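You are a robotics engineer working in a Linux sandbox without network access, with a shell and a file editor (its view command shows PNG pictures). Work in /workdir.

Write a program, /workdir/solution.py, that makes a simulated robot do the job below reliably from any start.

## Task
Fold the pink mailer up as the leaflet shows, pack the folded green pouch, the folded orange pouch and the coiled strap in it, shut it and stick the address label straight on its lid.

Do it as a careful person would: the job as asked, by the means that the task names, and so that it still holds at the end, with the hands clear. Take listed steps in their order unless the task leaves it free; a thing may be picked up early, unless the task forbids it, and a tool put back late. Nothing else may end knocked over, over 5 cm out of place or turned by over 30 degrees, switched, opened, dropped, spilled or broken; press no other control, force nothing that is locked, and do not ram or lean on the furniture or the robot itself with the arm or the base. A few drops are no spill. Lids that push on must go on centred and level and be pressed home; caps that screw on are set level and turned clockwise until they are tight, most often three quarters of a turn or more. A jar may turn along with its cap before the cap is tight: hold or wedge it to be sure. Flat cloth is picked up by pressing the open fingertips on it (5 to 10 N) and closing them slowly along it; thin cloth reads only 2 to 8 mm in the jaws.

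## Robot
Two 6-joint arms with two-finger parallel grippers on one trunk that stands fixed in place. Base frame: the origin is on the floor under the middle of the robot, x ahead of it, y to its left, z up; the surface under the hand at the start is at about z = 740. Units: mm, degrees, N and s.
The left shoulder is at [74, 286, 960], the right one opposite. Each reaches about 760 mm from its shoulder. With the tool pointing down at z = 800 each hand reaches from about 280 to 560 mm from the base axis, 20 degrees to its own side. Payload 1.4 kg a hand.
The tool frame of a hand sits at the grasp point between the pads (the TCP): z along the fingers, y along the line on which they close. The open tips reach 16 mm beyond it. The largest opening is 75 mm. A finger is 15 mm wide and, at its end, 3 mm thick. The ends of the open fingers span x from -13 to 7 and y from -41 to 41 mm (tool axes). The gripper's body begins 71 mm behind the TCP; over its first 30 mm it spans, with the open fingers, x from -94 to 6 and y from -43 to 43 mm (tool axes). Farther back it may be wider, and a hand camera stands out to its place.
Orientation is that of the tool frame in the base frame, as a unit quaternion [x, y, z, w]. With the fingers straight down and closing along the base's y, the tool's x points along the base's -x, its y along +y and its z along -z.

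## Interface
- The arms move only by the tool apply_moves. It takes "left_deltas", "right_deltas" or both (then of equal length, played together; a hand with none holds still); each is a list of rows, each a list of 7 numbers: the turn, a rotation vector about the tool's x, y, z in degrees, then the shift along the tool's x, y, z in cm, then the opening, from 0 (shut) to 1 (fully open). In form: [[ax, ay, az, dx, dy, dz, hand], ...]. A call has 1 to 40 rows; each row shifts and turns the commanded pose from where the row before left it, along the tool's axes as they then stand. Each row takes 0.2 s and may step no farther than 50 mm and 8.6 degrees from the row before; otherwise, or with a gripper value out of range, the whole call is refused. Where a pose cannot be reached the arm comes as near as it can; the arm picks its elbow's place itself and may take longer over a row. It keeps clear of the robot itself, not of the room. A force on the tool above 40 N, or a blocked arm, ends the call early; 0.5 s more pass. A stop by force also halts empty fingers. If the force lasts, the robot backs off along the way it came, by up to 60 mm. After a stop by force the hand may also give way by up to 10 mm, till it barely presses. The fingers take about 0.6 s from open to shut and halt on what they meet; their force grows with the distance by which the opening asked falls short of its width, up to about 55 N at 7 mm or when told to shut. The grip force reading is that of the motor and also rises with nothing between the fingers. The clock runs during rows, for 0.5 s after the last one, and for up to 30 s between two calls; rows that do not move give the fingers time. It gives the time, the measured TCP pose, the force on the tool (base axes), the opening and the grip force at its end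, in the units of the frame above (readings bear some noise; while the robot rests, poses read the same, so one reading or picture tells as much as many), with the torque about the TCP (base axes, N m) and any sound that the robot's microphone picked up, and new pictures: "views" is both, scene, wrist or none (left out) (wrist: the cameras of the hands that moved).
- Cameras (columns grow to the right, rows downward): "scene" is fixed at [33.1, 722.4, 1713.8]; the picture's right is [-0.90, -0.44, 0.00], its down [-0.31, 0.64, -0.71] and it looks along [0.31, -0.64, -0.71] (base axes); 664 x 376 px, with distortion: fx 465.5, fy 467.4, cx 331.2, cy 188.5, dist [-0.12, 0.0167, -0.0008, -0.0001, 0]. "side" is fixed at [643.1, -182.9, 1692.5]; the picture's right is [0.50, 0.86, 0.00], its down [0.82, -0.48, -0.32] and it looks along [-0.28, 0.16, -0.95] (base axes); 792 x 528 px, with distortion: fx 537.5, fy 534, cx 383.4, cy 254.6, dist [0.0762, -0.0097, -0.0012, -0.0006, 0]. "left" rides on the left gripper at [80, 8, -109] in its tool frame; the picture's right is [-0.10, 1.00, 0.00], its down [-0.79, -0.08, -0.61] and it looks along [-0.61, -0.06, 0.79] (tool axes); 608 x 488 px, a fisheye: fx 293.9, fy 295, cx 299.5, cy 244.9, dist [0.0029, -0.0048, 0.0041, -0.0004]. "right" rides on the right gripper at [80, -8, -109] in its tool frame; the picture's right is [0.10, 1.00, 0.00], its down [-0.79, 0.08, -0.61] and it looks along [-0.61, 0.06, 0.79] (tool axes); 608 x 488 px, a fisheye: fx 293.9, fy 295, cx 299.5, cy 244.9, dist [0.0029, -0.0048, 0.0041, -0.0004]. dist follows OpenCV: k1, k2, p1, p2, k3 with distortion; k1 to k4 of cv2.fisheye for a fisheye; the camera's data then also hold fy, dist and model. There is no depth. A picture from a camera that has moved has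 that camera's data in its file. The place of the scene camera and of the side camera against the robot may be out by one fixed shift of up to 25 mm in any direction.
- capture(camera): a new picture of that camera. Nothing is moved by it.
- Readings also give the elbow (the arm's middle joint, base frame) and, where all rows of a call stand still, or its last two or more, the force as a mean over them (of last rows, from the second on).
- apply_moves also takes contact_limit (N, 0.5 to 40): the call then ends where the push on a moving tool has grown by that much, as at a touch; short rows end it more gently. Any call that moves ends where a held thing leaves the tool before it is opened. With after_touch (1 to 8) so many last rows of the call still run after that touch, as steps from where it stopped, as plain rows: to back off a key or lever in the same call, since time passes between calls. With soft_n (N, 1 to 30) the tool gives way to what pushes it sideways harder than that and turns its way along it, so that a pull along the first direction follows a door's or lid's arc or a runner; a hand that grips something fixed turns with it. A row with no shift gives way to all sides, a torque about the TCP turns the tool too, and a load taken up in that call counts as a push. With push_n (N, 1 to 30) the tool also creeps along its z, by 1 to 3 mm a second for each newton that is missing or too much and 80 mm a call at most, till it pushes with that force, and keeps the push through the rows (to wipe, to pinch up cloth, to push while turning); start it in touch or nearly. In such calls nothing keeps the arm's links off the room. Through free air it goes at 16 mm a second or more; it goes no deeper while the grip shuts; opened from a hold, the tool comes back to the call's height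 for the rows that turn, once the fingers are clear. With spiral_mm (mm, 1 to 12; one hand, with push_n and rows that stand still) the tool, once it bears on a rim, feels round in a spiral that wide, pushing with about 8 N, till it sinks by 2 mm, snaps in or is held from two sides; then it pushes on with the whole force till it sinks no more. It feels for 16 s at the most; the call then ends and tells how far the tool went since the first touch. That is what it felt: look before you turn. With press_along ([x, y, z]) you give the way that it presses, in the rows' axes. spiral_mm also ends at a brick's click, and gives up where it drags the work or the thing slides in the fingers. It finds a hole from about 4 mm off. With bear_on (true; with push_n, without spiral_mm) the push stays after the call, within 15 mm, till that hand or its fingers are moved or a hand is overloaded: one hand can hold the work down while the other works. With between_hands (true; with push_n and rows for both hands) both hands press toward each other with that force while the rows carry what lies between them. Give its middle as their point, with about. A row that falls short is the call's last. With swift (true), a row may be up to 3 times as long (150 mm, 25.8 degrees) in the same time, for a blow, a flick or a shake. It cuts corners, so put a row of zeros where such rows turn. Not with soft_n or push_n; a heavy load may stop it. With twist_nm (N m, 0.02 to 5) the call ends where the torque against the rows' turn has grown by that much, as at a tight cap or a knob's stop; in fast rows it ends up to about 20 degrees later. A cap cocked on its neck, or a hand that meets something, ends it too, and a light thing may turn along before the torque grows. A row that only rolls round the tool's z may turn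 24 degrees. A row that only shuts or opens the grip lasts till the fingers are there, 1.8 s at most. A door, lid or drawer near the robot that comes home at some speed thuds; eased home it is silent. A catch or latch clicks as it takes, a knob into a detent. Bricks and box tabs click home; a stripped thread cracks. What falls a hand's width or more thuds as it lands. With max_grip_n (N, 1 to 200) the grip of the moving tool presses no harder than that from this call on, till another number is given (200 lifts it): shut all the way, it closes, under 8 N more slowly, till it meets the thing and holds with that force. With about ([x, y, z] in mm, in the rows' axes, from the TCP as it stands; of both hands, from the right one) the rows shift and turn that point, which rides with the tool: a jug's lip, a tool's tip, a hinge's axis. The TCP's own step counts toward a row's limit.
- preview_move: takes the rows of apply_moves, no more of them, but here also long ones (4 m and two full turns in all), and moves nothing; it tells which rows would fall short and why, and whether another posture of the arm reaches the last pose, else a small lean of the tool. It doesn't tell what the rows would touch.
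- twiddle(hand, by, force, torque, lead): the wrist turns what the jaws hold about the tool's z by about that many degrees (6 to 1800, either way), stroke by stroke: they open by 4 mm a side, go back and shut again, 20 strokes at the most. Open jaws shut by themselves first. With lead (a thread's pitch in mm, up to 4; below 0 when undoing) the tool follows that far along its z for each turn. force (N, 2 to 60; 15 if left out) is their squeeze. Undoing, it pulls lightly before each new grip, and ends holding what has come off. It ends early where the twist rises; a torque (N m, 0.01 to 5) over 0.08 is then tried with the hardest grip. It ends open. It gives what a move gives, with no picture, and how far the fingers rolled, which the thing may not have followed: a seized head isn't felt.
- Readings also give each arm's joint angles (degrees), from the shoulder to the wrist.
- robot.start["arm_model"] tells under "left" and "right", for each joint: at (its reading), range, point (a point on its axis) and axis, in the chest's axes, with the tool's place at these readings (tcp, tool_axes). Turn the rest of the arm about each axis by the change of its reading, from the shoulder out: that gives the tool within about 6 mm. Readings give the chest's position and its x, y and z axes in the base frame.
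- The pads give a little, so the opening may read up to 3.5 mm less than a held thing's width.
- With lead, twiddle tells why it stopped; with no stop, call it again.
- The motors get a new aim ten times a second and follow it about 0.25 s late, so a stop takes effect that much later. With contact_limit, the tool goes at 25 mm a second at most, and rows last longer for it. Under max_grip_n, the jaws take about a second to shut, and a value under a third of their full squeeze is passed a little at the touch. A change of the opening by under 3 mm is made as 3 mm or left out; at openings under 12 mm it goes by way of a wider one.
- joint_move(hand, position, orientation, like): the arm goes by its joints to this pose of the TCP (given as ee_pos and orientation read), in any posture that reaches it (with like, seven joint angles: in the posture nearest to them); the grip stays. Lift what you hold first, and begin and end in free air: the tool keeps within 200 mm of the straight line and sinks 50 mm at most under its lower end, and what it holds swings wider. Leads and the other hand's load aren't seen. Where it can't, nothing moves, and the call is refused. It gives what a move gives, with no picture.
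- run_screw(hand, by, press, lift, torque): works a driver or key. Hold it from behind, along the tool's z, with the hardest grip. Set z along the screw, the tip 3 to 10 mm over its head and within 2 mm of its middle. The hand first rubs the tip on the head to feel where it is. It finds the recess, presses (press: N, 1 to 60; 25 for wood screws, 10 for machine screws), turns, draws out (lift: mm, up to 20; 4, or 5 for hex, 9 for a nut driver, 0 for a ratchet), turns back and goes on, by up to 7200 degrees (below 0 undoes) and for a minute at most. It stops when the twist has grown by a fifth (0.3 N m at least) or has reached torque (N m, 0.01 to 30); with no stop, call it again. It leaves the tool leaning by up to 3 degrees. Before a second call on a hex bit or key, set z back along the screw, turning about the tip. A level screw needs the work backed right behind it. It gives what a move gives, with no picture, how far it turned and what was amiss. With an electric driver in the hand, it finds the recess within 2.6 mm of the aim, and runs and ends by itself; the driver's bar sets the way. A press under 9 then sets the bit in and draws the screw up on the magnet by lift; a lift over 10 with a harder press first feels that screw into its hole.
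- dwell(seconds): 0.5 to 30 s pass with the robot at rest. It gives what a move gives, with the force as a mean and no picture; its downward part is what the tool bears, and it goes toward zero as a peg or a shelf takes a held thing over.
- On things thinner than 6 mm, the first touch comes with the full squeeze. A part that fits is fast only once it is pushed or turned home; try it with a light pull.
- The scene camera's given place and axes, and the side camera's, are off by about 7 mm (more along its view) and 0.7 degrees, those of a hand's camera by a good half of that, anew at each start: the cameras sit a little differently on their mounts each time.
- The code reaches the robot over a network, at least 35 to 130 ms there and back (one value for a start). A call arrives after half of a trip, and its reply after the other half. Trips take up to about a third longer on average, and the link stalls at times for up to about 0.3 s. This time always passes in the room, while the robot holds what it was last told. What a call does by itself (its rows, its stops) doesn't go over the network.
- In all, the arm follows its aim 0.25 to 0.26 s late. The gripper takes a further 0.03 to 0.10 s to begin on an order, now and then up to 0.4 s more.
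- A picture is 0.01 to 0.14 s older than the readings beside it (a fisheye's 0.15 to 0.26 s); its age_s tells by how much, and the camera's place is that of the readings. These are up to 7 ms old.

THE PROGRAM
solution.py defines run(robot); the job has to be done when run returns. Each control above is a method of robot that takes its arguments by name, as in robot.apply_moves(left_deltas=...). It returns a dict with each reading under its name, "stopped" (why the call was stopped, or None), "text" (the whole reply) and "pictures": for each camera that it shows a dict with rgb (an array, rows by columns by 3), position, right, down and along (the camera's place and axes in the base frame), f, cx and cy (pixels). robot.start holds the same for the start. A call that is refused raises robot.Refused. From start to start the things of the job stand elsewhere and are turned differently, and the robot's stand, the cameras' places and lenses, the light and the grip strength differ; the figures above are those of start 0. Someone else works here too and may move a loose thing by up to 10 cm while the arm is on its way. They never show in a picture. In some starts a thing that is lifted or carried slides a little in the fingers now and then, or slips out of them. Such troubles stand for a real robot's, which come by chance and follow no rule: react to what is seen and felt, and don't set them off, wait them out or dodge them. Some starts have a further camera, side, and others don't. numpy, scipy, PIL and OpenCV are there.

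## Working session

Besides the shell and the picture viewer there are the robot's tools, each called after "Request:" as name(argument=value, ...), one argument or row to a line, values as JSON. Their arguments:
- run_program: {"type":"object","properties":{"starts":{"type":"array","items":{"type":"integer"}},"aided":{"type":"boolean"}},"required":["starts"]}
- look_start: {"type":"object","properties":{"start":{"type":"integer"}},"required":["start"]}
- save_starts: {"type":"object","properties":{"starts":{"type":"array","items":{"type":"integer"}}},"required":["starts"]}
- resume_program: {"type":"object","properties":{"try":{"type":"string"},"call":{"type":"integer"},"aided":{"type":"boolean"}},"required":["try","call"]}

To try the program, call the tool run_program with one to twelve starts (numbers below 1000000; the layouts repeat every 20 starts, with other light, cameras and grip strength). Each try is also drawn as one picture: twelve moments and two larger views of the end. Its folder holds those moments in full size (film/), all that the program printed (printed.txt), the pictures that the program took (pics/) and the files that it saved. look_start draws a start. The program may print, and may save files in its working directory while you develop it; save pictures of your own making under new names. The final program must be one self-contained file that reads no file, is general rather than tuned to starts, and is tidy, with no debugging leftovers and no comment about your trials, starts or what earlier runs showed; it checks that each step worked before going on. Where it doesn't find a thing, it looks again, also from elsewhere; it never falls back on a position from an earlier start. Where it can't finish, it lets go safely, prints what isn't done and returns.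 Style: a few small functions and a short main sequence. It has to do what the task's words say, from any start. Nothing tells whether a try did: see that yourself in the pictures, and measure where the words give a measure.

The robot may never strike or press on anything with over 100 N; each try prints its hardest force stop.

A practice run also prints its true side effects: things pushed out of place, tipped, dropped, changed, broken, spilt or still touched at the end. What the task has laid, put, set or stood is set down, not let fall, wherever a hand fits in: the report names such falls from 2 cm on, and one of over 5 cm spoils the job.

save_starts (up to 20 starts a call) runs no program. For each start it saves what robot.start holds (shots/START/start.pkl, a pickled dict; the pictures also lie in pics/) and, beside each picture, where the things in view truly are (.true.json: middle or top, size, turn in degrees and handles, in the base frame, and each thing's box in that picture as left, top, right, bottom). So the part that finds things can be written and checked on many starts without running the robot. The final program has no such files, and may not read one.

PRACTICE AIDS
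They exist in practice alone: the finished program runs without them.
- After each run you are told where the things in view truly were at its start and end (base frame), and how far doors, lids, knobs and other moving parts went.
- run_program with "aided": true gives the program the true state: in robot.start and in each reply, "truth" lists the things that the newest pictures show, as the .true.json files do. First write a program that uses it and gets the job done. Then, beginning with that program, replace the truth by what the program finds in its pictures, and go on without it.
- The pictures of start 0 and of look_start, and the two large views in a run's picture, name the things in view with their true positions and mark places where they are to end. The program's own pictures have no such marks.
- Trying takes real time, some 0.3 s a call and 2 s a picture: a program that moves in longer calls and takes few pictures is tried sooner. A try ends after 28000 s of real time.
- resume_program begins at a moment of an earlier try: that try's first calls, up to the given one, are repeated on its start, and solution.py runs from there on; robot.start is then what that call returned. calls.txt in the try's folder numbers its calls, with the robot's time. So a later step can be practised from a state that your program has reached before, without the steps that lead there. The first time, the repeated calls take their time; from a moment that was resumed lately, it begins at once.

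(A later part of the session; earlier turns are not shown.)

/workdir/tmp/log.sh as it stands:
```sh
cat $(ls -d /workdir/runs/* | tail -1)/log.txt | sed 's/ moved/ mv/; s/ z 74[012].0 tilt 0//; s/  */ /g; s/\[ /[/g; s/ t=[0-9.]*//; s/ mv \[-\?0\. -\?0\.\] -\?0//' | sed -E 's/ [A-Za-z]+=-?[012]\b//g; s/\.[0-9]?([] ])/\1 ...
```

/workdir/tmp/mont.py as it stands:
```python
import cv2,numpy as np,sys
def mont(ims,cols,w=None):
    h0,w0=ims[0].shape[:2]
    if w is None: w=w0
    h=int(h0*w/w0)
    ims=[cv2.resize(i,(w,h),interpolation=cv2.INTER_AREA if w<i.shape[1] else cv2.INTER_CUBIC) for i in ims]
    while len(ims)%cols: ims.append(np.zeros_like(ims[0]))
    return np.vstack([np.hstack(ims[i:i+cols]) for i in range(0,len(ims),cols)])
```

```bash
cd /workdir && cat dev/exp.py && cat dev/lib.py
```

```text
from cal import *
import sys, glob, re
TIP=np.array([0.,0,16])
def aim(zdir,xhint):
    z=unit(zdir); x=unit(np.asarray(xhint,float)-z*np.dot(xhint,z)); return np.c_[x,np.cross(z,x),z]
def lean(toward,deg):
    return unit(toward)*np.sin(np.radians(deg))-Z*np.cos(np.radians(deg))
SHORT={'left ':'L','right ':'R','front ':'f','back ':'b','outer wall':'out','inner wall':'inn','wall top':'top','lid wing':'wing','tuck flap':'tuck'}
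class Dev(Bot):
    def __init__(self,robot,resume=None):
        self.sn=int(re.search(r'start(\d+)',os.getcwd()).group(1)); sys.stdout=open('log.txt','w',buffering=1)
        super().__init__(robot)
        s0=pickle.load(open(f'/workdir/shots/{self.sn}/start.pkl','rb')); self.arm={h:Arm(s0,h) for h in HANDS}
        self.states={}; self.load={h:np.zeros(6) for h in HANDS}
        if resume:
            self.states={k:v for k,v in pickle.load(open(f'/workdir/runs/{resume[0]}/states.pkl','rb')).items() if k<=resume[1]}
            self.cmd,self.grip,self.goal,self.M,self.last=copy.deepcopy(self.states[resume[1]]); self.n=resume[1]; self.load=self.last.get('load',self.load)
        else: self.M=mailer_frame(robot.start)
        f=f'/workdir/dev/cal_{self.sn}.pkl'
        if not os.path.exists(f): pickle.dump(self.calib(),open(f,'wb'))
        self.tr=pickle.load(open(f,'rb'))
        if not resume: self.goal={h:self.real(h) for h in HANDS}
    def calib(self):
        rng=np.random.default_rng(1); out={}
        park={'left':pose(DOWN,[300,380,960]),'right':pose(DOWN,[300,-380,960])}; self.rows({h:[park[h]] for h in HANDS})
        for h,sg in (('left',-1),('right',1)):
            cs=[]
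            while len(cs)<10:
                p=tf(self.M,[sg*rng.uniform(-30,120),rng.uniform(-30,130),rng.uniform(60,160)]); az=np.degrees(np.arctan2(p[1]+sg*300,p[0]-60))
                T=pose(rot(Z,az)@rot(Y,rng.uniform(-40,8))@rot(X,rng.uniform(-30,30))@rot(Z,rng.uniform(-80,80))@DOWN,p)
                if p[0]<290 or min(self.arm[h].ik(blend(self.cmd[h],T,s))[1] for s in (.25,.5,.75,1))<6: continue
                self.go(h,T); self.go(h,T); cs.append(self.snap(h))
            self.go(h,park[h]); out[h]=calibrate(self.arm[h],cs,self.M); print(out[h].info)
        return out
    def save(self):
        if hasattr(self,'goal'):
            self.states[self.n]=copy.deepcopy((self.cmd,self.grip,self.goal,self.M,{**{k:v for k,v in self.last.items() if k not in('pictures','text')},'load':self.load})); pickle.dump(self.states,open('states.pkl','wb'))
    def real(self,h): return self.tr[h].true(self.arm[h].ik(self.at(h),self.q(h))[0])
    def tool(self,R,p,tip=TIP): return self.M@pose(R,np.asarray(p,float)-R@np.asarray(tip,float))
    def move(self,paths,grips=None,step=25,turn=7,**kw):
        paths={h:(p if isinstance(p,list) else [p]) for h,p in paths.items()}; n=max(len(p) for p in paths.values())
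        out={h:[] for h in paths}; q={h:self.q(h) for h in paths}; worst={h:99 for h in paths}
        for i in range(n):
            nxt={h:p[min(i,len(p)-1)] for h,p in paths.items()}
            m=int(max(1,*[np.ceil(max(np.linalg.norm(nxt[h][:3,3]-self.goal[h][:3,3])/step,np.linalg.norm(rotvec(self.goal[h][:3,:3].T@nxt[h][:3,:3]))/turn)-1e-6) for h in paths]))
            for h in paths:
                for k in range(m):
                    C,q[h],mg=self.tr[h].command(blend(self.goal[h],nxt[h],(k+1)/m),q[h]); out[h].append(C)
                    if mg<worst[h]: worst[h]=mg; wq=q[h]
                self.goal[h]=nxt[h]
        for h in paths:
            if worst[h]<2: print('  ?? margin',h,worst[h],wq)
            if worst[h]<-5: raise SystemExit
        r=self.rows(out,grips,step=48,turn=8.4,**kw)
        if r['stopped'] or 'out of reach' in r['text']:
            for h in paths: self.goal[h]=self.real(h)
        self.save(); return r
    def tell(self,h,tag='',tip=TIP):
        A=inv(self.M)@self.real(h); G=inv(self.M)@self.goal[h]
        print(f"[{self.n}] {tag} {h[0]} tip {tf(A,tip)} err {tf(A,tip)-tf(G,tip)} {rotvec(A[:3,:3]@G[:3,:3].T)} F {self.M[:3,:3].T@self.last[h+'_ft_force']} gap {self.last[h+'_finger_gap']}")
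    def look(self,tag='',cams=('side',),follow=False,only=None):
        T={}
        for c in cams: rec=self.snap(c,tag); T.update(truth(rec))
        m=T.get('pink mailer')
        def nm(k):
            for a,b_ in SHORT.items(): k=k.replace(a,b_)
            return k
        Mn=mailer_frame(rec) if m else self.M; D=inv(self.M)@Mn
        print(f"[{self.n}] {tag} t={self.last['time_s']} moved {D[:2,3]} {rotvec(D[:3,:3])[2]:.0f} z {m and m['centre'][2]} tilt {m and m['tilt']} |",' '.join(f"{nm(k)}={t['now']:.0f}" for k,t in sorted(T.items()) if 'now' in t and (abs(t['now'])>.5 if only is None else nm(k) in only)))
        if follow: self.M=Mn
        self.save(); return T
    def wait(self,s): self.last=self.robot.dwell(seconds=s); self.n+=1; self.save()

    def path(self,paths,speed=120,spin=35,**kw):
        """paths: {hand: [(T,gap)...]} ; gap in mm or None"""
        paths={h:(p if isinstance(p,list) else [p]) for h,p in paths.items()}; n=max(map(len,paths.values()))
        seq={h:[] for h in paths}; gap={h:self.grip[h]*75 for h in paths}; q={h:self.q(h) for h in paths}; worst={h:(99,0) for h in paths}
        for i in range(n):
            nxt={h:p[min(i,len(p)-1)] for h,p in paths.items()}
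            m=int(max(1,*[np.ceil(max(np.linalg.norm(nxt[h][0][:3,3]-self.goal[h][:3,3])*5/speed,np.linalg.norm(rotvec(self.goal[h][:3,:3].T@nxt[h][0][:3,:3]))*5/spin,np.linalg.norm((nxt[h][2][:3] if len(nxt[h])>2 else 0)-self.load[h][:3])/3)-1e-6) for h in paths]))
            for h,(T,g,*w) in nxt.items():
                g=gap[h] if g is None else g; w=w[0] if w else np.zeros(6)
                for k in range(1,m+1):
                    C,q[h],mg=self.tr[h].command(blend(self.goal[h],T,k/m),q[h],self.load[h]+(w-self.load[h])*k/m); seq[h].append((C,gap[h]+(g-gap[h])*k/m))
                    if mg<worst[h][0]: worst[h]=(mg,q[h],i)
                self.goal[h]=T; gap[h]=g; self.load[h]=w
        for h in paths:
            if worst[h][0]<7: print('  ?? margin',self.n,h,*worst[h])
            if worst[h][0]<-5 and getattr(self,"strict",True): raise SystemExit
        for i in range(0,len(seq[h]),40):
            args={}
            for h in seq:
                rows=args[h+'_deltas']=[]
                for C,g in seq[h][i:i+40]:
                    D=inv(self.cmd[h])@C; self.cmd[h]=C; self.grip[h]=float(np.clip(g/75,0,1))
                    rows.append([float(x) for x in (*rotvec(D[:3,:3]),*(D[:3,3]/10),self.grip[h])])
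            r=self.last=self.robot.apply_moves(**args,**kw); self.n+=1
            extra=[l[:200] for l in r['text'].split('\n') if l and not l.startswith(('time_s','left_','right_','chest','left joints allow','right joints allow','stops so far'))]
            if extra: print('  ..',self.n,extra)
            if r['stopped'] or 'out of reach' in r['text']:
                print('  !!',r['stopped'])
                for h in seq: self.cmd[h]=self.at(h); self.goal[h]=self.real(h); self.load[h]=np.zeros(6)
                break
        self.save(); return r
    def W(self,s,p,z,x=(0,-1,0),gap=0,pad=None,M=None,depth=0,force=(0,0,0),at=None):
        """way point: fingertip at p in the mailer frame, mirrored for s=-1"""
        m=np.array([s,1,1.]); R=aim(m*z,m*x); tip=np.array([0,0,16.-depth])
        if pad is not None: tip[1]=gap/2*np.sign(R[:,1]@(m*pad))
        M=self.M if M is None else M; T=M@pose(R,m*p-R@tip); F=M[:3,:3]@(m*force)
        return T,gap,np.r_[F,np.cross(T[:3,:3]@(tip*[1,1 if at is None else at,1])/1000,F)]
    def back(self,h,d,gap=None): return self.goal[h]@pose(None,[0,0,-d]),gap
    def up(self,h,d,gap=None): return pose(None,[0,0,d])@self.goal[h],gap
HAND={1:'right',-1:'left'}
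def L(u,v=0): return unit([np.tan(np.radians(u)),np.tan(np.radians(v)),-1])
def polar(a): return np.array([np.cos(np.radians(a)),np.sin(np.radians(a))])
import numpy as np, cv2, pickle, os
from scipy.spatial.transform import Rotation as Rot
np.set_printoptions(precision=1, suppress=True, linewidth=200)
HANDS = ('left', 'right')
def unit(v):
    v = np.asarray(v, float); return v/np.linalg.norm(v)
def rot(axis, deg):
    x, y, z = unit(axis); a = np.radians(deg)
    K = np.array([[0,-z,y],[z,0,-x],[-y,x,0]])
    return np.eye(3)+np.sin(a)*K+(1-np.cos(a))*K@K
def pose(R=None, p=(0,0,0)):
    T = np.eye(4); T[:3,3] = p
    if R is not None: T[:3,:3] = R
    return T
def inv(T): return pose(T[:3,:3].T, -T[:3,:3].T@T[:3,3])
def tf(T, P): return np.asarray(P, float)@T[:3,:3].T+T[:3,3]
def turn_about(point, axis, deg):
    R = rot(axis, deg); return pose(R, np.asarray(point)-R@point)
def rotvec(R): return np.degrees(Rot.from_matrix(R).as_rotvec())
def expm(x): return pose(Rot.from_rotvec(np.radians(x[3:6])).as_matrix(), x[:3])
def blend(A, B, s):
    return pose(A[:3,:3]@Rot.from_rotvec(np.radians(rotvec(A[:3,:3].T@B[:3,:3]))*s).as_matrix(), A[:3,3]*(1-s)+B[:3,3]*s)
DOWN = np.diag([-1.,1,-1])
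X, Y, Z = np.eye(3)
J = [0,1,3,4,5,6]
class Arm:
    def __init__(self, start, hand):
        m = start['arm_model'][hand]
        C = pose(np.array(start['chest axes']).T, start['chest position'])
        self.at = np.array(m['at'])[J]; self.range = np.array(m['range'])[J]
        self.point = tf(C, np.array(m['point'])[J]); self.axis = np.array([unit(C[:3,:3]@m['axis'][j]) for j in J])
        self.tool = read_pose(start, hand); self.base = np.eye(4)
    def fk(self, q, jac=False):
        T = self.base; P=[]; A=[]
        for p, a, d in zip(self.point, self.axis, np.asarray(q)-self.at):
            P.append(tf(T,p)); A.append(T[:3,:3]@a)
            T = T@turn_about(p, a, d)
        T = T@self.tool
        if not jac: return T
        P=np.array(P);A=np.array(A)
        return T, np.vstack([np.cross(A, T[:3,3]-P).T*np.pi/180, A.T]), P, A
    def ik(self, T, q=None):
        if q is None:
            d = T[:3,3]-120*T[:3,2]-self.point[0]
            q = np.array([np.degrees(np.arctan2(d[1],d[0]))*self.axis[0][2], 30, 90, 50, 90, 0.])
        q = np.array(q, float); W = np.array([1,1,1,3,3,3.])
        for _ in range(60):
            F, Jm, _, _ = self.fk(q, True)
            e = np.r_[T[:3,3]-F[:3,3], rotvec(T[:3,:3]@F[:3,:3].T)]*W
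            if np.abs(e).max() < 0.05: break
            A = Jm*W[:,None]
            dq = np.linalg.solve(A.T@A+0.05*np.eye(6), A.T@e)
            q = q+dq*min(1, 20/np.abs(dq).max())
        margin = np.minimum(q-self.range[:,0], self.range[:,1]-q).min()
        return q, (margin if np.abs(e).max() < 1 else -99)
def read_pose(r, h): return pose(Rot.from_quat(r[h+'_orientation']).as_matrix(), r[h+'_ee_pos'])
def cam_pose(c):
    R = np.array([c['right'], c['down'], c['along']], float).T
    u,_,v = np.linalg.svd(R)
    return pose(u@v, c['position'])
def project(c, P):
    """camera-frame points -> pixels"""
    x, y, z = np.moveaxis(np.asarray(P, float), -1, 0); k = c['dist']
    if c.get('model') == 'fisheye':
        r = np.hypot(x,y)+1e-9; t = np.arctan2(r,z); t2=t*t
        s = t*(1+t2*(k[0]+t2*(k[1]+t2*(k[2]+t2*k[3]))))/r
        u, v = x*s, y*s
    else:
        a, b = x/z, y/z; r2 = np.minimum(a*a+b*b, 2)
        s = 1+r2*(k[0]+r2*(k[1]+r2*k[4]))
        u = a*s+2*k[2]*a*b+k[3]*(r2+2*a*a); v = b*s+k[2]*(r2+2*b*b)+2*k[3]*a*b
    return np.stack([c['f']*u+c['cx'], c['fy']*v+c['cy']], -1)
def rays(c, px):
    K = np.array([[c['f'],0,c['cx']],[0,c['fy'],c['cy']],[0,0,1.]]); px=np.asarray(px,float); sh=px.shape[:-1]; px=px.reshape(-1,2)
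    if c.get('model') == 'fisheye':
        m = (px-[c['cx'],c['cy']])/[c['f'],c['fy']]; s = np.linalg.norm(m,axis=1)+1e-9; t=s.copy(); k=c['dist']
        for _ in range(6):
            t2=t*t; t = s/(1+t2*(k[0]+t2*(k[1]+t2*(k[2]+t2*k[3]))))
        d = np.c_[m/s[:,None]*np.sin(t)[:,None], np.cos(t)]
    else:
        d = np.c_[cv2.undistortPoints(px[:,None], K, np.array(c['dist'],float))[:,0], np.ones(len(px))]
        d /= np.linalg.norm(d,axis=1)[:,None]
    return d.reshape(*sh,3)
class Bot:
    def __init__(self, robot):
        self.robot = robot; self.last = robot.start; self.log=[]
        s0 = robot.start if 'arm_model' in robot.start else pickle.load(open('/workdir/shots/0/start.pkl','rb'))
        self.arm = {h: Arm(s0, h) for h in HANDS}
        self.cmd = {h: read_pose(robot.start, h) for h in HANDS}
        self.grip = {h: min(1,robot.start[h+'_finger_gap']/75) for h in HANDS}
        self.n=0
    def q(self, h): return np.array(self.last[h+'_joint angles'])[J]
    def at(self, h): return read_pose(self.last, h)
    def rows(self, paths, grips=None, step=25, turn=7, **kw):
        """paths: {hand: [T...]} of equal length"""
        n = max(len(p) for p in paths.values()); seq = {h: [] for h in paths}; prev = {h: self.cmd[h] for h in paths}
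        for i in range(n):
            nxt = {h: p[min(i,len(p)-1)] for h,p in paths.items()}
            m = int(max(1, *[np.ceil(max(np.linalg.norm(nxt[h][:3,3]-prev[h][:3,3])/step, np.linalg.norm(rotvec(prev[h][:3,:3].T@nxt[h][:3,:3]))/turn)-1e-6) for h in paths]))
            for h in paths: seq[h] += [blend(prev[h], nxt[h], (k+1)/m) for k in range(m)]
            prev = nxt
        for h,g in (grips or {}).items(): self.grip[h] = g
        N = len(next(iter(seq.values())))
        for i in range(0, N, 40):
            args = {}
            for h in seq:
                out = []
                for T in seq[h][i:i+40]:
                    D = inv(self.cmd[h])@T; self.cmd[h] = T
                    out.append([float(x) for x in (*rotvec(D[:3,:3]), *(D[:3,3]/10), self.grip[h])])
                args[h+'_deltas'] = out
            r = self.last = self.robot.apply_moves(**args, **kw); self.n+=1
            short = 'out of reach' in r['text']
            extra = [l for l in r['text'].split('\n') if not l.startswith(('time_s','left_','right_','chest','left joints allow','right joints allow'))]
            if extra: print('  ..', extra)
            if r['stopped'] or short:
                print('  !!', r['stopped'])
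                for h in seq: self.cmd[h] = self.at(h)
                break
        return r
    def go(self, h, T, grip=None, **kw):
        return self.rows({h: T if isinstance(T, list) else [T]}, None if grip is None else {h: grip}, **kw)
    def say(self, h, tag=''):
        A=self.at(h); C=self.cmd[h]
        print(f"[{self.n}] {tag} {h} at {A[:3,3]} err {A[:3,3]-C[:3,3]} {rotvec(A[:3,:3]@C[:3,:3].T)} F {np.array(self.last[h+'_ft_force'])} gap {self.last[h+'_finger_gap']} t {self.last['time_s']}")
    def snap(self, cam, tag=''):
        r = self.robot.capture(camera=cam); self.n+=1
        rec = dict(r['pictures'][cam]); rec.update(cam=cam, tag=tag, n=self.n, read={k:v for k,v in self.last.items() if k not in ('pictures','text','truth','arm_model')}, truth=r.get('truth'))
        pickle.dump(rec, open(f'snap_{self.n:04d}_{cam}.pkl','wb'))
        return rec
def truth(r): return {t['name'].replace('pink mailer ',''): t for t in r['truth']}
def mailer_frame(r):
    m = truth(r)['pink mailer']; return pose(rot(Z, m['yaw']), [*m['centre'][:2], 740])
```

Request:
resume_program(
  try="044_start1",
  call=127,
  aided=true,
)

```text
start 1: the program ran to its end; ended at 328 s after 28 calls; force stops 0; side effects: post box right back ear is still touched; post box left inner is still touched; picture: runs/046_start1/film.png
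truly, at the start (base frame, mm): pink mailer middle [390.0, 30.0, 741.0], turned -79.0 degrees; folded green pouch middle [590.0, -368.0, 749.0], turned -75.0 degrees; pink mailer inside top [394.0, 31.0, 743.0], turned -79.0 degrees; folded orange pouch middle [447.0, -394.0, 749.0], turned 95.0 degrees; coiled strap middle [584.0, -140.0, 749.0], turned -96.0 degrees; address label middle [617.0, 230.0, 815.0], turned -74.0 degrees; pink mailer left inner wall middle [353.0, 220.0, 741.0], turned to 0.0 degrees (shut 90.0, open 0.0); pink mailer left wall top middle [359.0, 188.0, 741.0], turned to 0.0 degrees (shut 90.0, open 0.0); pink mailer left outer wall middle [366.0, 154.0, 741.0], turned to -0.0 degrees (shut 90.0, open 0.0); pink mailer left front ear middle [283.0, 129.0, 741.0], turned to -0.0 degrees (shut 90.0, open 0.0); pink mailer left back ear middle [452.0, 162.0, 741.0], turned to 0.0 degrees (shut 90.0, open 0.0); pink mailer left lid wing middle [539.0, 168.0, 741.0], turned to 0.0 degrees (shut 90.0, open 0.0)
truly, at the end (base frame, mm): pink mailer middle [397.0, 12.0, 742.0], turned -86.0 degrees; folded green pouch middle [590.0, -368.0, 749.0], turned -75.0 degrees; pink mailer inside top [401.0, 13.0, 744.0], turned -86.0 degrees; folded orange pouch middle [447.0, -394.0, 749.0], turned 95.0 degrees; coiled strap middle [484.0, -491.0, 749.0], turned -134.0 degrees; address label middle [617.0, 230.0, 815.0], turned -74.0 degrees; pink mailer left outer wall middle [389.0, 108.0, 773.0], turned to 89.7 degrees (shut 90.0, open 0.0); pink mailer left inner wall middle [390.0, 94.0, 779.0], turned to 116.0 degrees (shut 90.0, open 0.0); pink mailer right back ear middle [435.0, -81.0, 771.0], turned to 81.4 degrees (shut 90.0, open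 0.0); pink mailer right front ear middle [367.0, -89.0, 774.0], turned to 75.2 degrees (shut 90.0, open 0.0); pink mailer left wall top middle [389.0, 105.0, 806.0], turned to 46.6 degrees (shut 90.0, open 0.0); pink mailer right outer wall middle [406.0, -114.0, 742.0], turned to 0.1 degrees (shut 90.0, open 0.0); pink mailer right wall top middle [409.0, -148.0, 742.0], turned to -0.4 degrees (shut 90.0, open 0.0); pink mailer right lid wing middle [458.0, -90.0, 859.0], turned to 0.1 degrees (shut 90.0, open 0.0); pink mailer front wall middle [336.0, 8.0, 771.0], turned to 81.3 degrees (shut 90.0, open 0.0); pink mailer right inner wall middle [411.0, -181.0, 745.0], turned to 5.5 degrees (shut 90.0, open 0.0)
truly, parts that move: pink mailer left inner wall turns from 90 (shut) to 0 (open) degrees: 0 at the start, 0 to 132.2 on the way, 116 at the end; pink mailer left wall top turns from 90 (shut) to 0 (open) degrees: 0 at the start, 0 to 58.2 on the way, 46.6 at the end; pink mailer left outer wall turns from 90 (shut) to 0 (open) degrees: -0 at the start, -0 to 90.5 on the way, 89.7 at the end; pink mailer left front ear turns from 90 (shut) to 0 (open) degrees: -0 at the start, -0 to 120.4 on the way, 89.4 at the end; pink mailer left back ear turns from 90 (shut) to 0 (open) degrees: 0 at the start, -1.2 to 123.6 on the way, 89.5 at the end; pink mailer left lid wing turns from 90 (shut) to 0 (open) degrees: 0 at the start, 0 to 0 on the way, 0 at the end; pink mailer front wall turns from 90 (shut) to 0 (open) degrees: 70.5 at the start, 66.4 to 91.8 on the way, 81.3 at the end; pink mailer right inner wall turns from 90 (shut) to 0 (open) degrees: 5.5 at the start, 5.5 to 5.5 on the way, 5.5 at the end
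```

```bash
cd /workdir && sh tmp/log.sh; cat tmp/show.py; cat dev/box.py
```

```text
[132] r tip [93 -13 35] err [-0 3 -2] [0 0 -0] F [-0 -0 4] gap 2.6
[133] up mv [0 -1] 1 | fwall=92 Lbear=89 Lfear=90 Linn=111 Lout=89 Ltop=13 Rbear=70 Rfear=89
[135] restored mv [-0 -1 ] 1 | bwall=66 fwall=81 Lbear=89 Lfear=89 Linn=111 Lout=89 Ltop=13 Rbear=70 Rfear=76
[139] r tip [92 11 31] err [-1 -4 -5] [-1 0 1] F [-1 1 6] gap 2.6
[140] up mv [1 -0] 0 | Lbear=89 Lfear=89 Linn=112 Lout=88 Ltop=12 Rbear=87 Rfear=75
[141] l tip [-82 5 30] err [0 -4 1] [-0 -0 -0] F [-1 -1 2] gap 30.3
[142] 240 mv [0 2 ] -2 | fwall=81 Lbear=90 Lfear=90 Linn=132 Lout=90 Ltop=15 Rbear=87 Rfear=75
[143] l tip [-87 14 27] err [0 -3 3] [-0 0 -1] F [0 -2 6] gap 18.9
[144] 258 mv [0 6] -5 | fwall=81 Lbear=90 Lfear=90 Linn=126 Lout=90 Ltop=38 Rbear=85 Rfear=75
[145] l tip [-89 23 26] err [2 -2 4] [-0 -0 -1] F [-1 -1 3] gap 14.1
[146] 14 mv [0 11] -7 | fwall=81 Lbear=90 Lfear=90 Linn=124 Lout=90 Ltop=48 Rbear=83 Rfear=75
 . 147 ['stopped in row 1 (left hand): the held thing left the tool; the commanded pose is now the measured one']
 !! stopped in row 1 (left hand): the held thing left the tool; the commanded pose is now the measured one
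[147] l tip [-89 23 26] err [0 0 0] [0 0 0] F [0 -0 -0] gap 13.3
[148] dn mv [0 13] -6 z 743 tilt 1 | fwall=81 Lbear=90 Lfear=90 Linn=122 Lout=90 Ltop=52 Rbear=83 Rfear=75
[149] l tip [-95 22 10] err [-3 -4 0] [-0 0 -0] F [-3 -4 25] gap 14.1
[150] press mv [-0 11] -7 | fwall=81 Lbear=90 Lfear=90 Linn=121 Lout=90 Ltop=55 Rfear=75 Rinn=6
[151] l tip [-95 21 10] err [-3 -4 0] [-0 1 -1] F [-3 -3 26] gap 9.2
[152] pinch mv [-0 12] -6 z 742 tilt 1 | fwall=81 Lbear=90 Lfear=90 Linn=121 Lout=90 Ltop=58 Rfear=75 Rinn=6
[155] open mv [-2 13] -8 z 742 tilt 1 | fwall=81 Lbear=90 Lfear=89 Linn=116 Lout=90 Ltop=47 Rbear=81 Rfear=75 Rinn=6
import sys,glob,pickle; sys.path.insert(0,'/workdir/dev'); sys.path.insert(0,'/workdir/tmp')
from lib import *
from mont import mont
# show.py run cam [numbers|a-b] -> tmp/o.png ; fixed cameras are cropped round the mailer
run=sorted(glob.glob('/workdir/runs/*'+sys.argv[1]+'*'))[-1] if sys.argv[1]!='last' else sorted(glob.glob('/workdir/runs/*'))[-1]
cams=sys.argv[2].split(','); sel=sys.argv[3] if len(sys.argv)>3 else '0-9999'; cols=int(sys.argv[4]) if len(sys.argv)>4 else 4; W=int(sys.argv[5]) if len(sys.argv)>5 else 400
R=float(sys.argv[6]) if len(sys.argv)>6 else 240
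want=set()
for p in sel.split(','):
    a=p.split('-'); want|=set(range(int(a[0]),int(a[-1])+1))
ims=[]
for f in sorted(glob.glob(run+'/snap_*.pkl')):
    c=pickle.load(open(f,'rb'))
    if c['n'] not in want or (c['cam'] not in cams and cams!=['all']): continue
    im=c['rgb'][...,::-1].copy()
    if c['cam'] in('side','scene'):
        ctr=np.array(c['centre'] if 'centre' in c else truth(c)['pink mailer']['centre'])+[20,0,30]; Pc=tf(inv(cam_pose(c)),ctr); p=project(c,Pc); r=R*c['f']/Pc[2]
        A=np.float32([[W/2/r,0,W/2-p[0]*W/2/r],[0,W/2/r,W*.4-p[1]*W/2/r]]); im=cv2.warpAffine(im,A,(W,int(W*.8)),flags=cv2.INTER_CUBIC)
    else: im=cv2.resize(im,(W,int(W*.8)),interpolation=cv2.INTER_AREA if W<600 else cv2.INTER_CUBIC)
    cv2.putText(im,f"{c['n']} {c['tag']}",(4,16),0,.5,(0,255,255),1,cv2.LINE_AA); ims.append(im)
cv2.imwrite('/workdir/tmp/o.png',mont(ims,min(cols,len(ims)))); print(run,len(ims))
from lib import *
from scipy.spatial import ConvexHull
MID=1.35
def rect(u0,u1,v0,v1): return [(u0,v0),(u1,v0),(u1,v1),(u0,v1)]
def sym(h): return h+[(-u,v) for u,v in h[::-1]]
PAN={'base':(None,None,None,rect(-95.7,95.7,-56.6,56.6)),
 'front':('base',(0,-56.6),-X,sym([(0,-106.5),(7,-109.5),(10,-116.6),(93.5,-116.6),(93.5,-56.6)])),
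 'back':('base',(0,56.6),X,rect(-93.5,93.5,56.6,117.3)),
 'lid':('back',(0,117.3),X,rect(-85,85,117.3,227.1)),
 'tuck':('lid',(0,227.1),X,sym([(80,227.1),(80,260),(78,269),(74,275.5),(68,279.5),(60,281)]))}
for s,n in((1,'R'),(-1,'L')):
    m=lambda P,k=1:[(s*u,k*v) for u,v in P]
    ear=[(92.4,59.5),(140,59.5),(144,63.5),(144,99.5),(120,113),(92.4,115)]
    PAN.update({n+'out':('base',(s*95.7,0),-s*Y,m(rect(95.7,156.8,-57.6,57.6))),n+'top':(n+'out',(s*156.8,0),-s*Y,m(rect(156.8,163.6,-53,53))),
      n+'inn':(n+'top',(s*163.6,0),-s*Y,m([(163.6,-53),(222,-50.3),(222,50.3),(163.6,53)])),
      n+'fear':('front',(s*92.4,0),-s*Y,m(ear,-1)),n+'bear':('back',(s*92.4,0),-s*Y,m(ear)),
      n+'wing':('lid',(s*85,0),-s*Y,m([(85,121),(97.5,123.5),(109,131),(120,142.5),(135.7,165),(135.7,202),(85,220)]))})
def frames(a):
    F={}
    for n,(p,o,ax,_) in PAN.items(): F[n]=np.eye(4) if p is None else F[p]@turn_about([*o,MID],ax,a.get(n,0))
    return F
def grid(poly,step=2.5):
    P=np.array(poly,float); out=[]
    for a,b in zip(P,np.roll(P,-1,0)): out+=list(np.linspace(a,b,int(np.linalg.norm(b-a)/step)+2))
    lo,hi=P.min(0),P.max(0)
    out+=[(u,v) for u in np.arange(lo[0],hi[0],step) for v in np.arange(lo[1],hi[1],step) if cv2.pointPolygonTest(P.astype(np.float32),(u,v),False)>0]
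    return np.c_[out,np.full(len(out),MID)]
GRID={n:grid(p[3]) for n,p in PAN.items()}
def cyl(a,b,r,n=10):
    a,b=np.array(a,float),np.array(b,float); d=unit(b-a); e=unit(np.cross(d,[.3,.5,.8])); f=np.cross(d,e)
    return [p+r*(np.cos(t)*e+np.sin(t)*f) for p in(a,b) for t in np.arange(n)*2*np.pi/n]
def boxp(x,y,z): return [(a,b,c) for a in x for b in y for c in z]
def hand_parts(gap):
    g=gap/2; H={}
    for s in(1,-1):
        H[f'tip{s:+d}']=boxp((-6,7),(s*g,s*(g+2.8)),(16,))+boxp((-33,7),(s*g,s*(g+7)),(-9,))
        H[f'fin{s:+d}']=boxp((-33,7),(s*g,s*(g+7)),(-9,))+boxp((-94,7),(s*g,s*(g+27)),(-50,-62))
    H['body']=boxp((-94,7),(-48,48),(-65,-101)); H['neck']=cyl((-44,0,-100),(-44,0,-166),32)
    H['cam']=boxp((62,105),(-25,25),(-100,-135)); H['stalk']=boxp((0,70),(-15,15),(-112,-130))
    return {k:np.array(v,float) for k,v in H.items()}
def arm_parts(arm,q,T,gap):
    H={k:tf(T,v) for k,v in hand_parts(gap).items()}
    F,_,P,A=arm.fk(q,True); E=T@inv(F); P=tf(E,P); A=A@E[:3,:3].T; o=tf(T,[-44,0,-166])
    H['wrist']=np.array(cyl(o-40*A[4],o+75*A[4],30)); H['fore']=np.array(cyl(P[3],P[2],36))
    return H
def gaps(H,a,skip=()):
    """H: hulls in the mailer frame -> {(part,panel):clearance}"""
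    F=frames(a); out={}
    for k,V in H.items():
        eq=ConvexHull(V).equations; out[k,'table']=V[:,2].min(); lo,hi=V.min(0)-15,V.max(0)+15
        for n,G in GRID.items():
            if n in skip: continue
            P=tf(F[n],G); P=P[((P>lo)&(P<hi)).all(1)]
            if len(P): out[k,n]=(P@eq[:,:3].T+eq[:,3]).max(1).min()-MID
    return out
def draw(Hs,a,views=((0,0),(90,0),(0,90)),W=420,R=210,ctr=(30,20,80)):
    F=frames(a); ims=[]
    for az,el in views:
        im=np.full((W,W,3),255,np.uint8); V=rot(X,-(90-el))@rot(Z,-az)
        px=lambda P:(((np.asarray(P)-ctr)@V.T)[:,:2]*[1,-1]*W/2/R*16+W*8).astype(np.int32)
        for H,col in zip(Hs,((170,170,170),(230,190,140))):
            for k,P in H.items(): cv2.polylines(im,[cv2.convexHull(px(P))],True,(0,0,0) if k[:3] in('tip','fin') else col,1,cv2.LINE_AA,4)
        for n,p in PAN.items(): cv2.polylines(im,[px(tf(F[n],np.c_[p[3],np.full(len(p[3]),MID)]))],True,(180,0,220),1,cv2.LINE_AA,4)
        ims.append(im)
    return np.hstack(ims)
```

```bash
cd /workdir && python tmp/show.py last all 141-155 3 500
```

```text
/workdir/runs/046_start1 8
```

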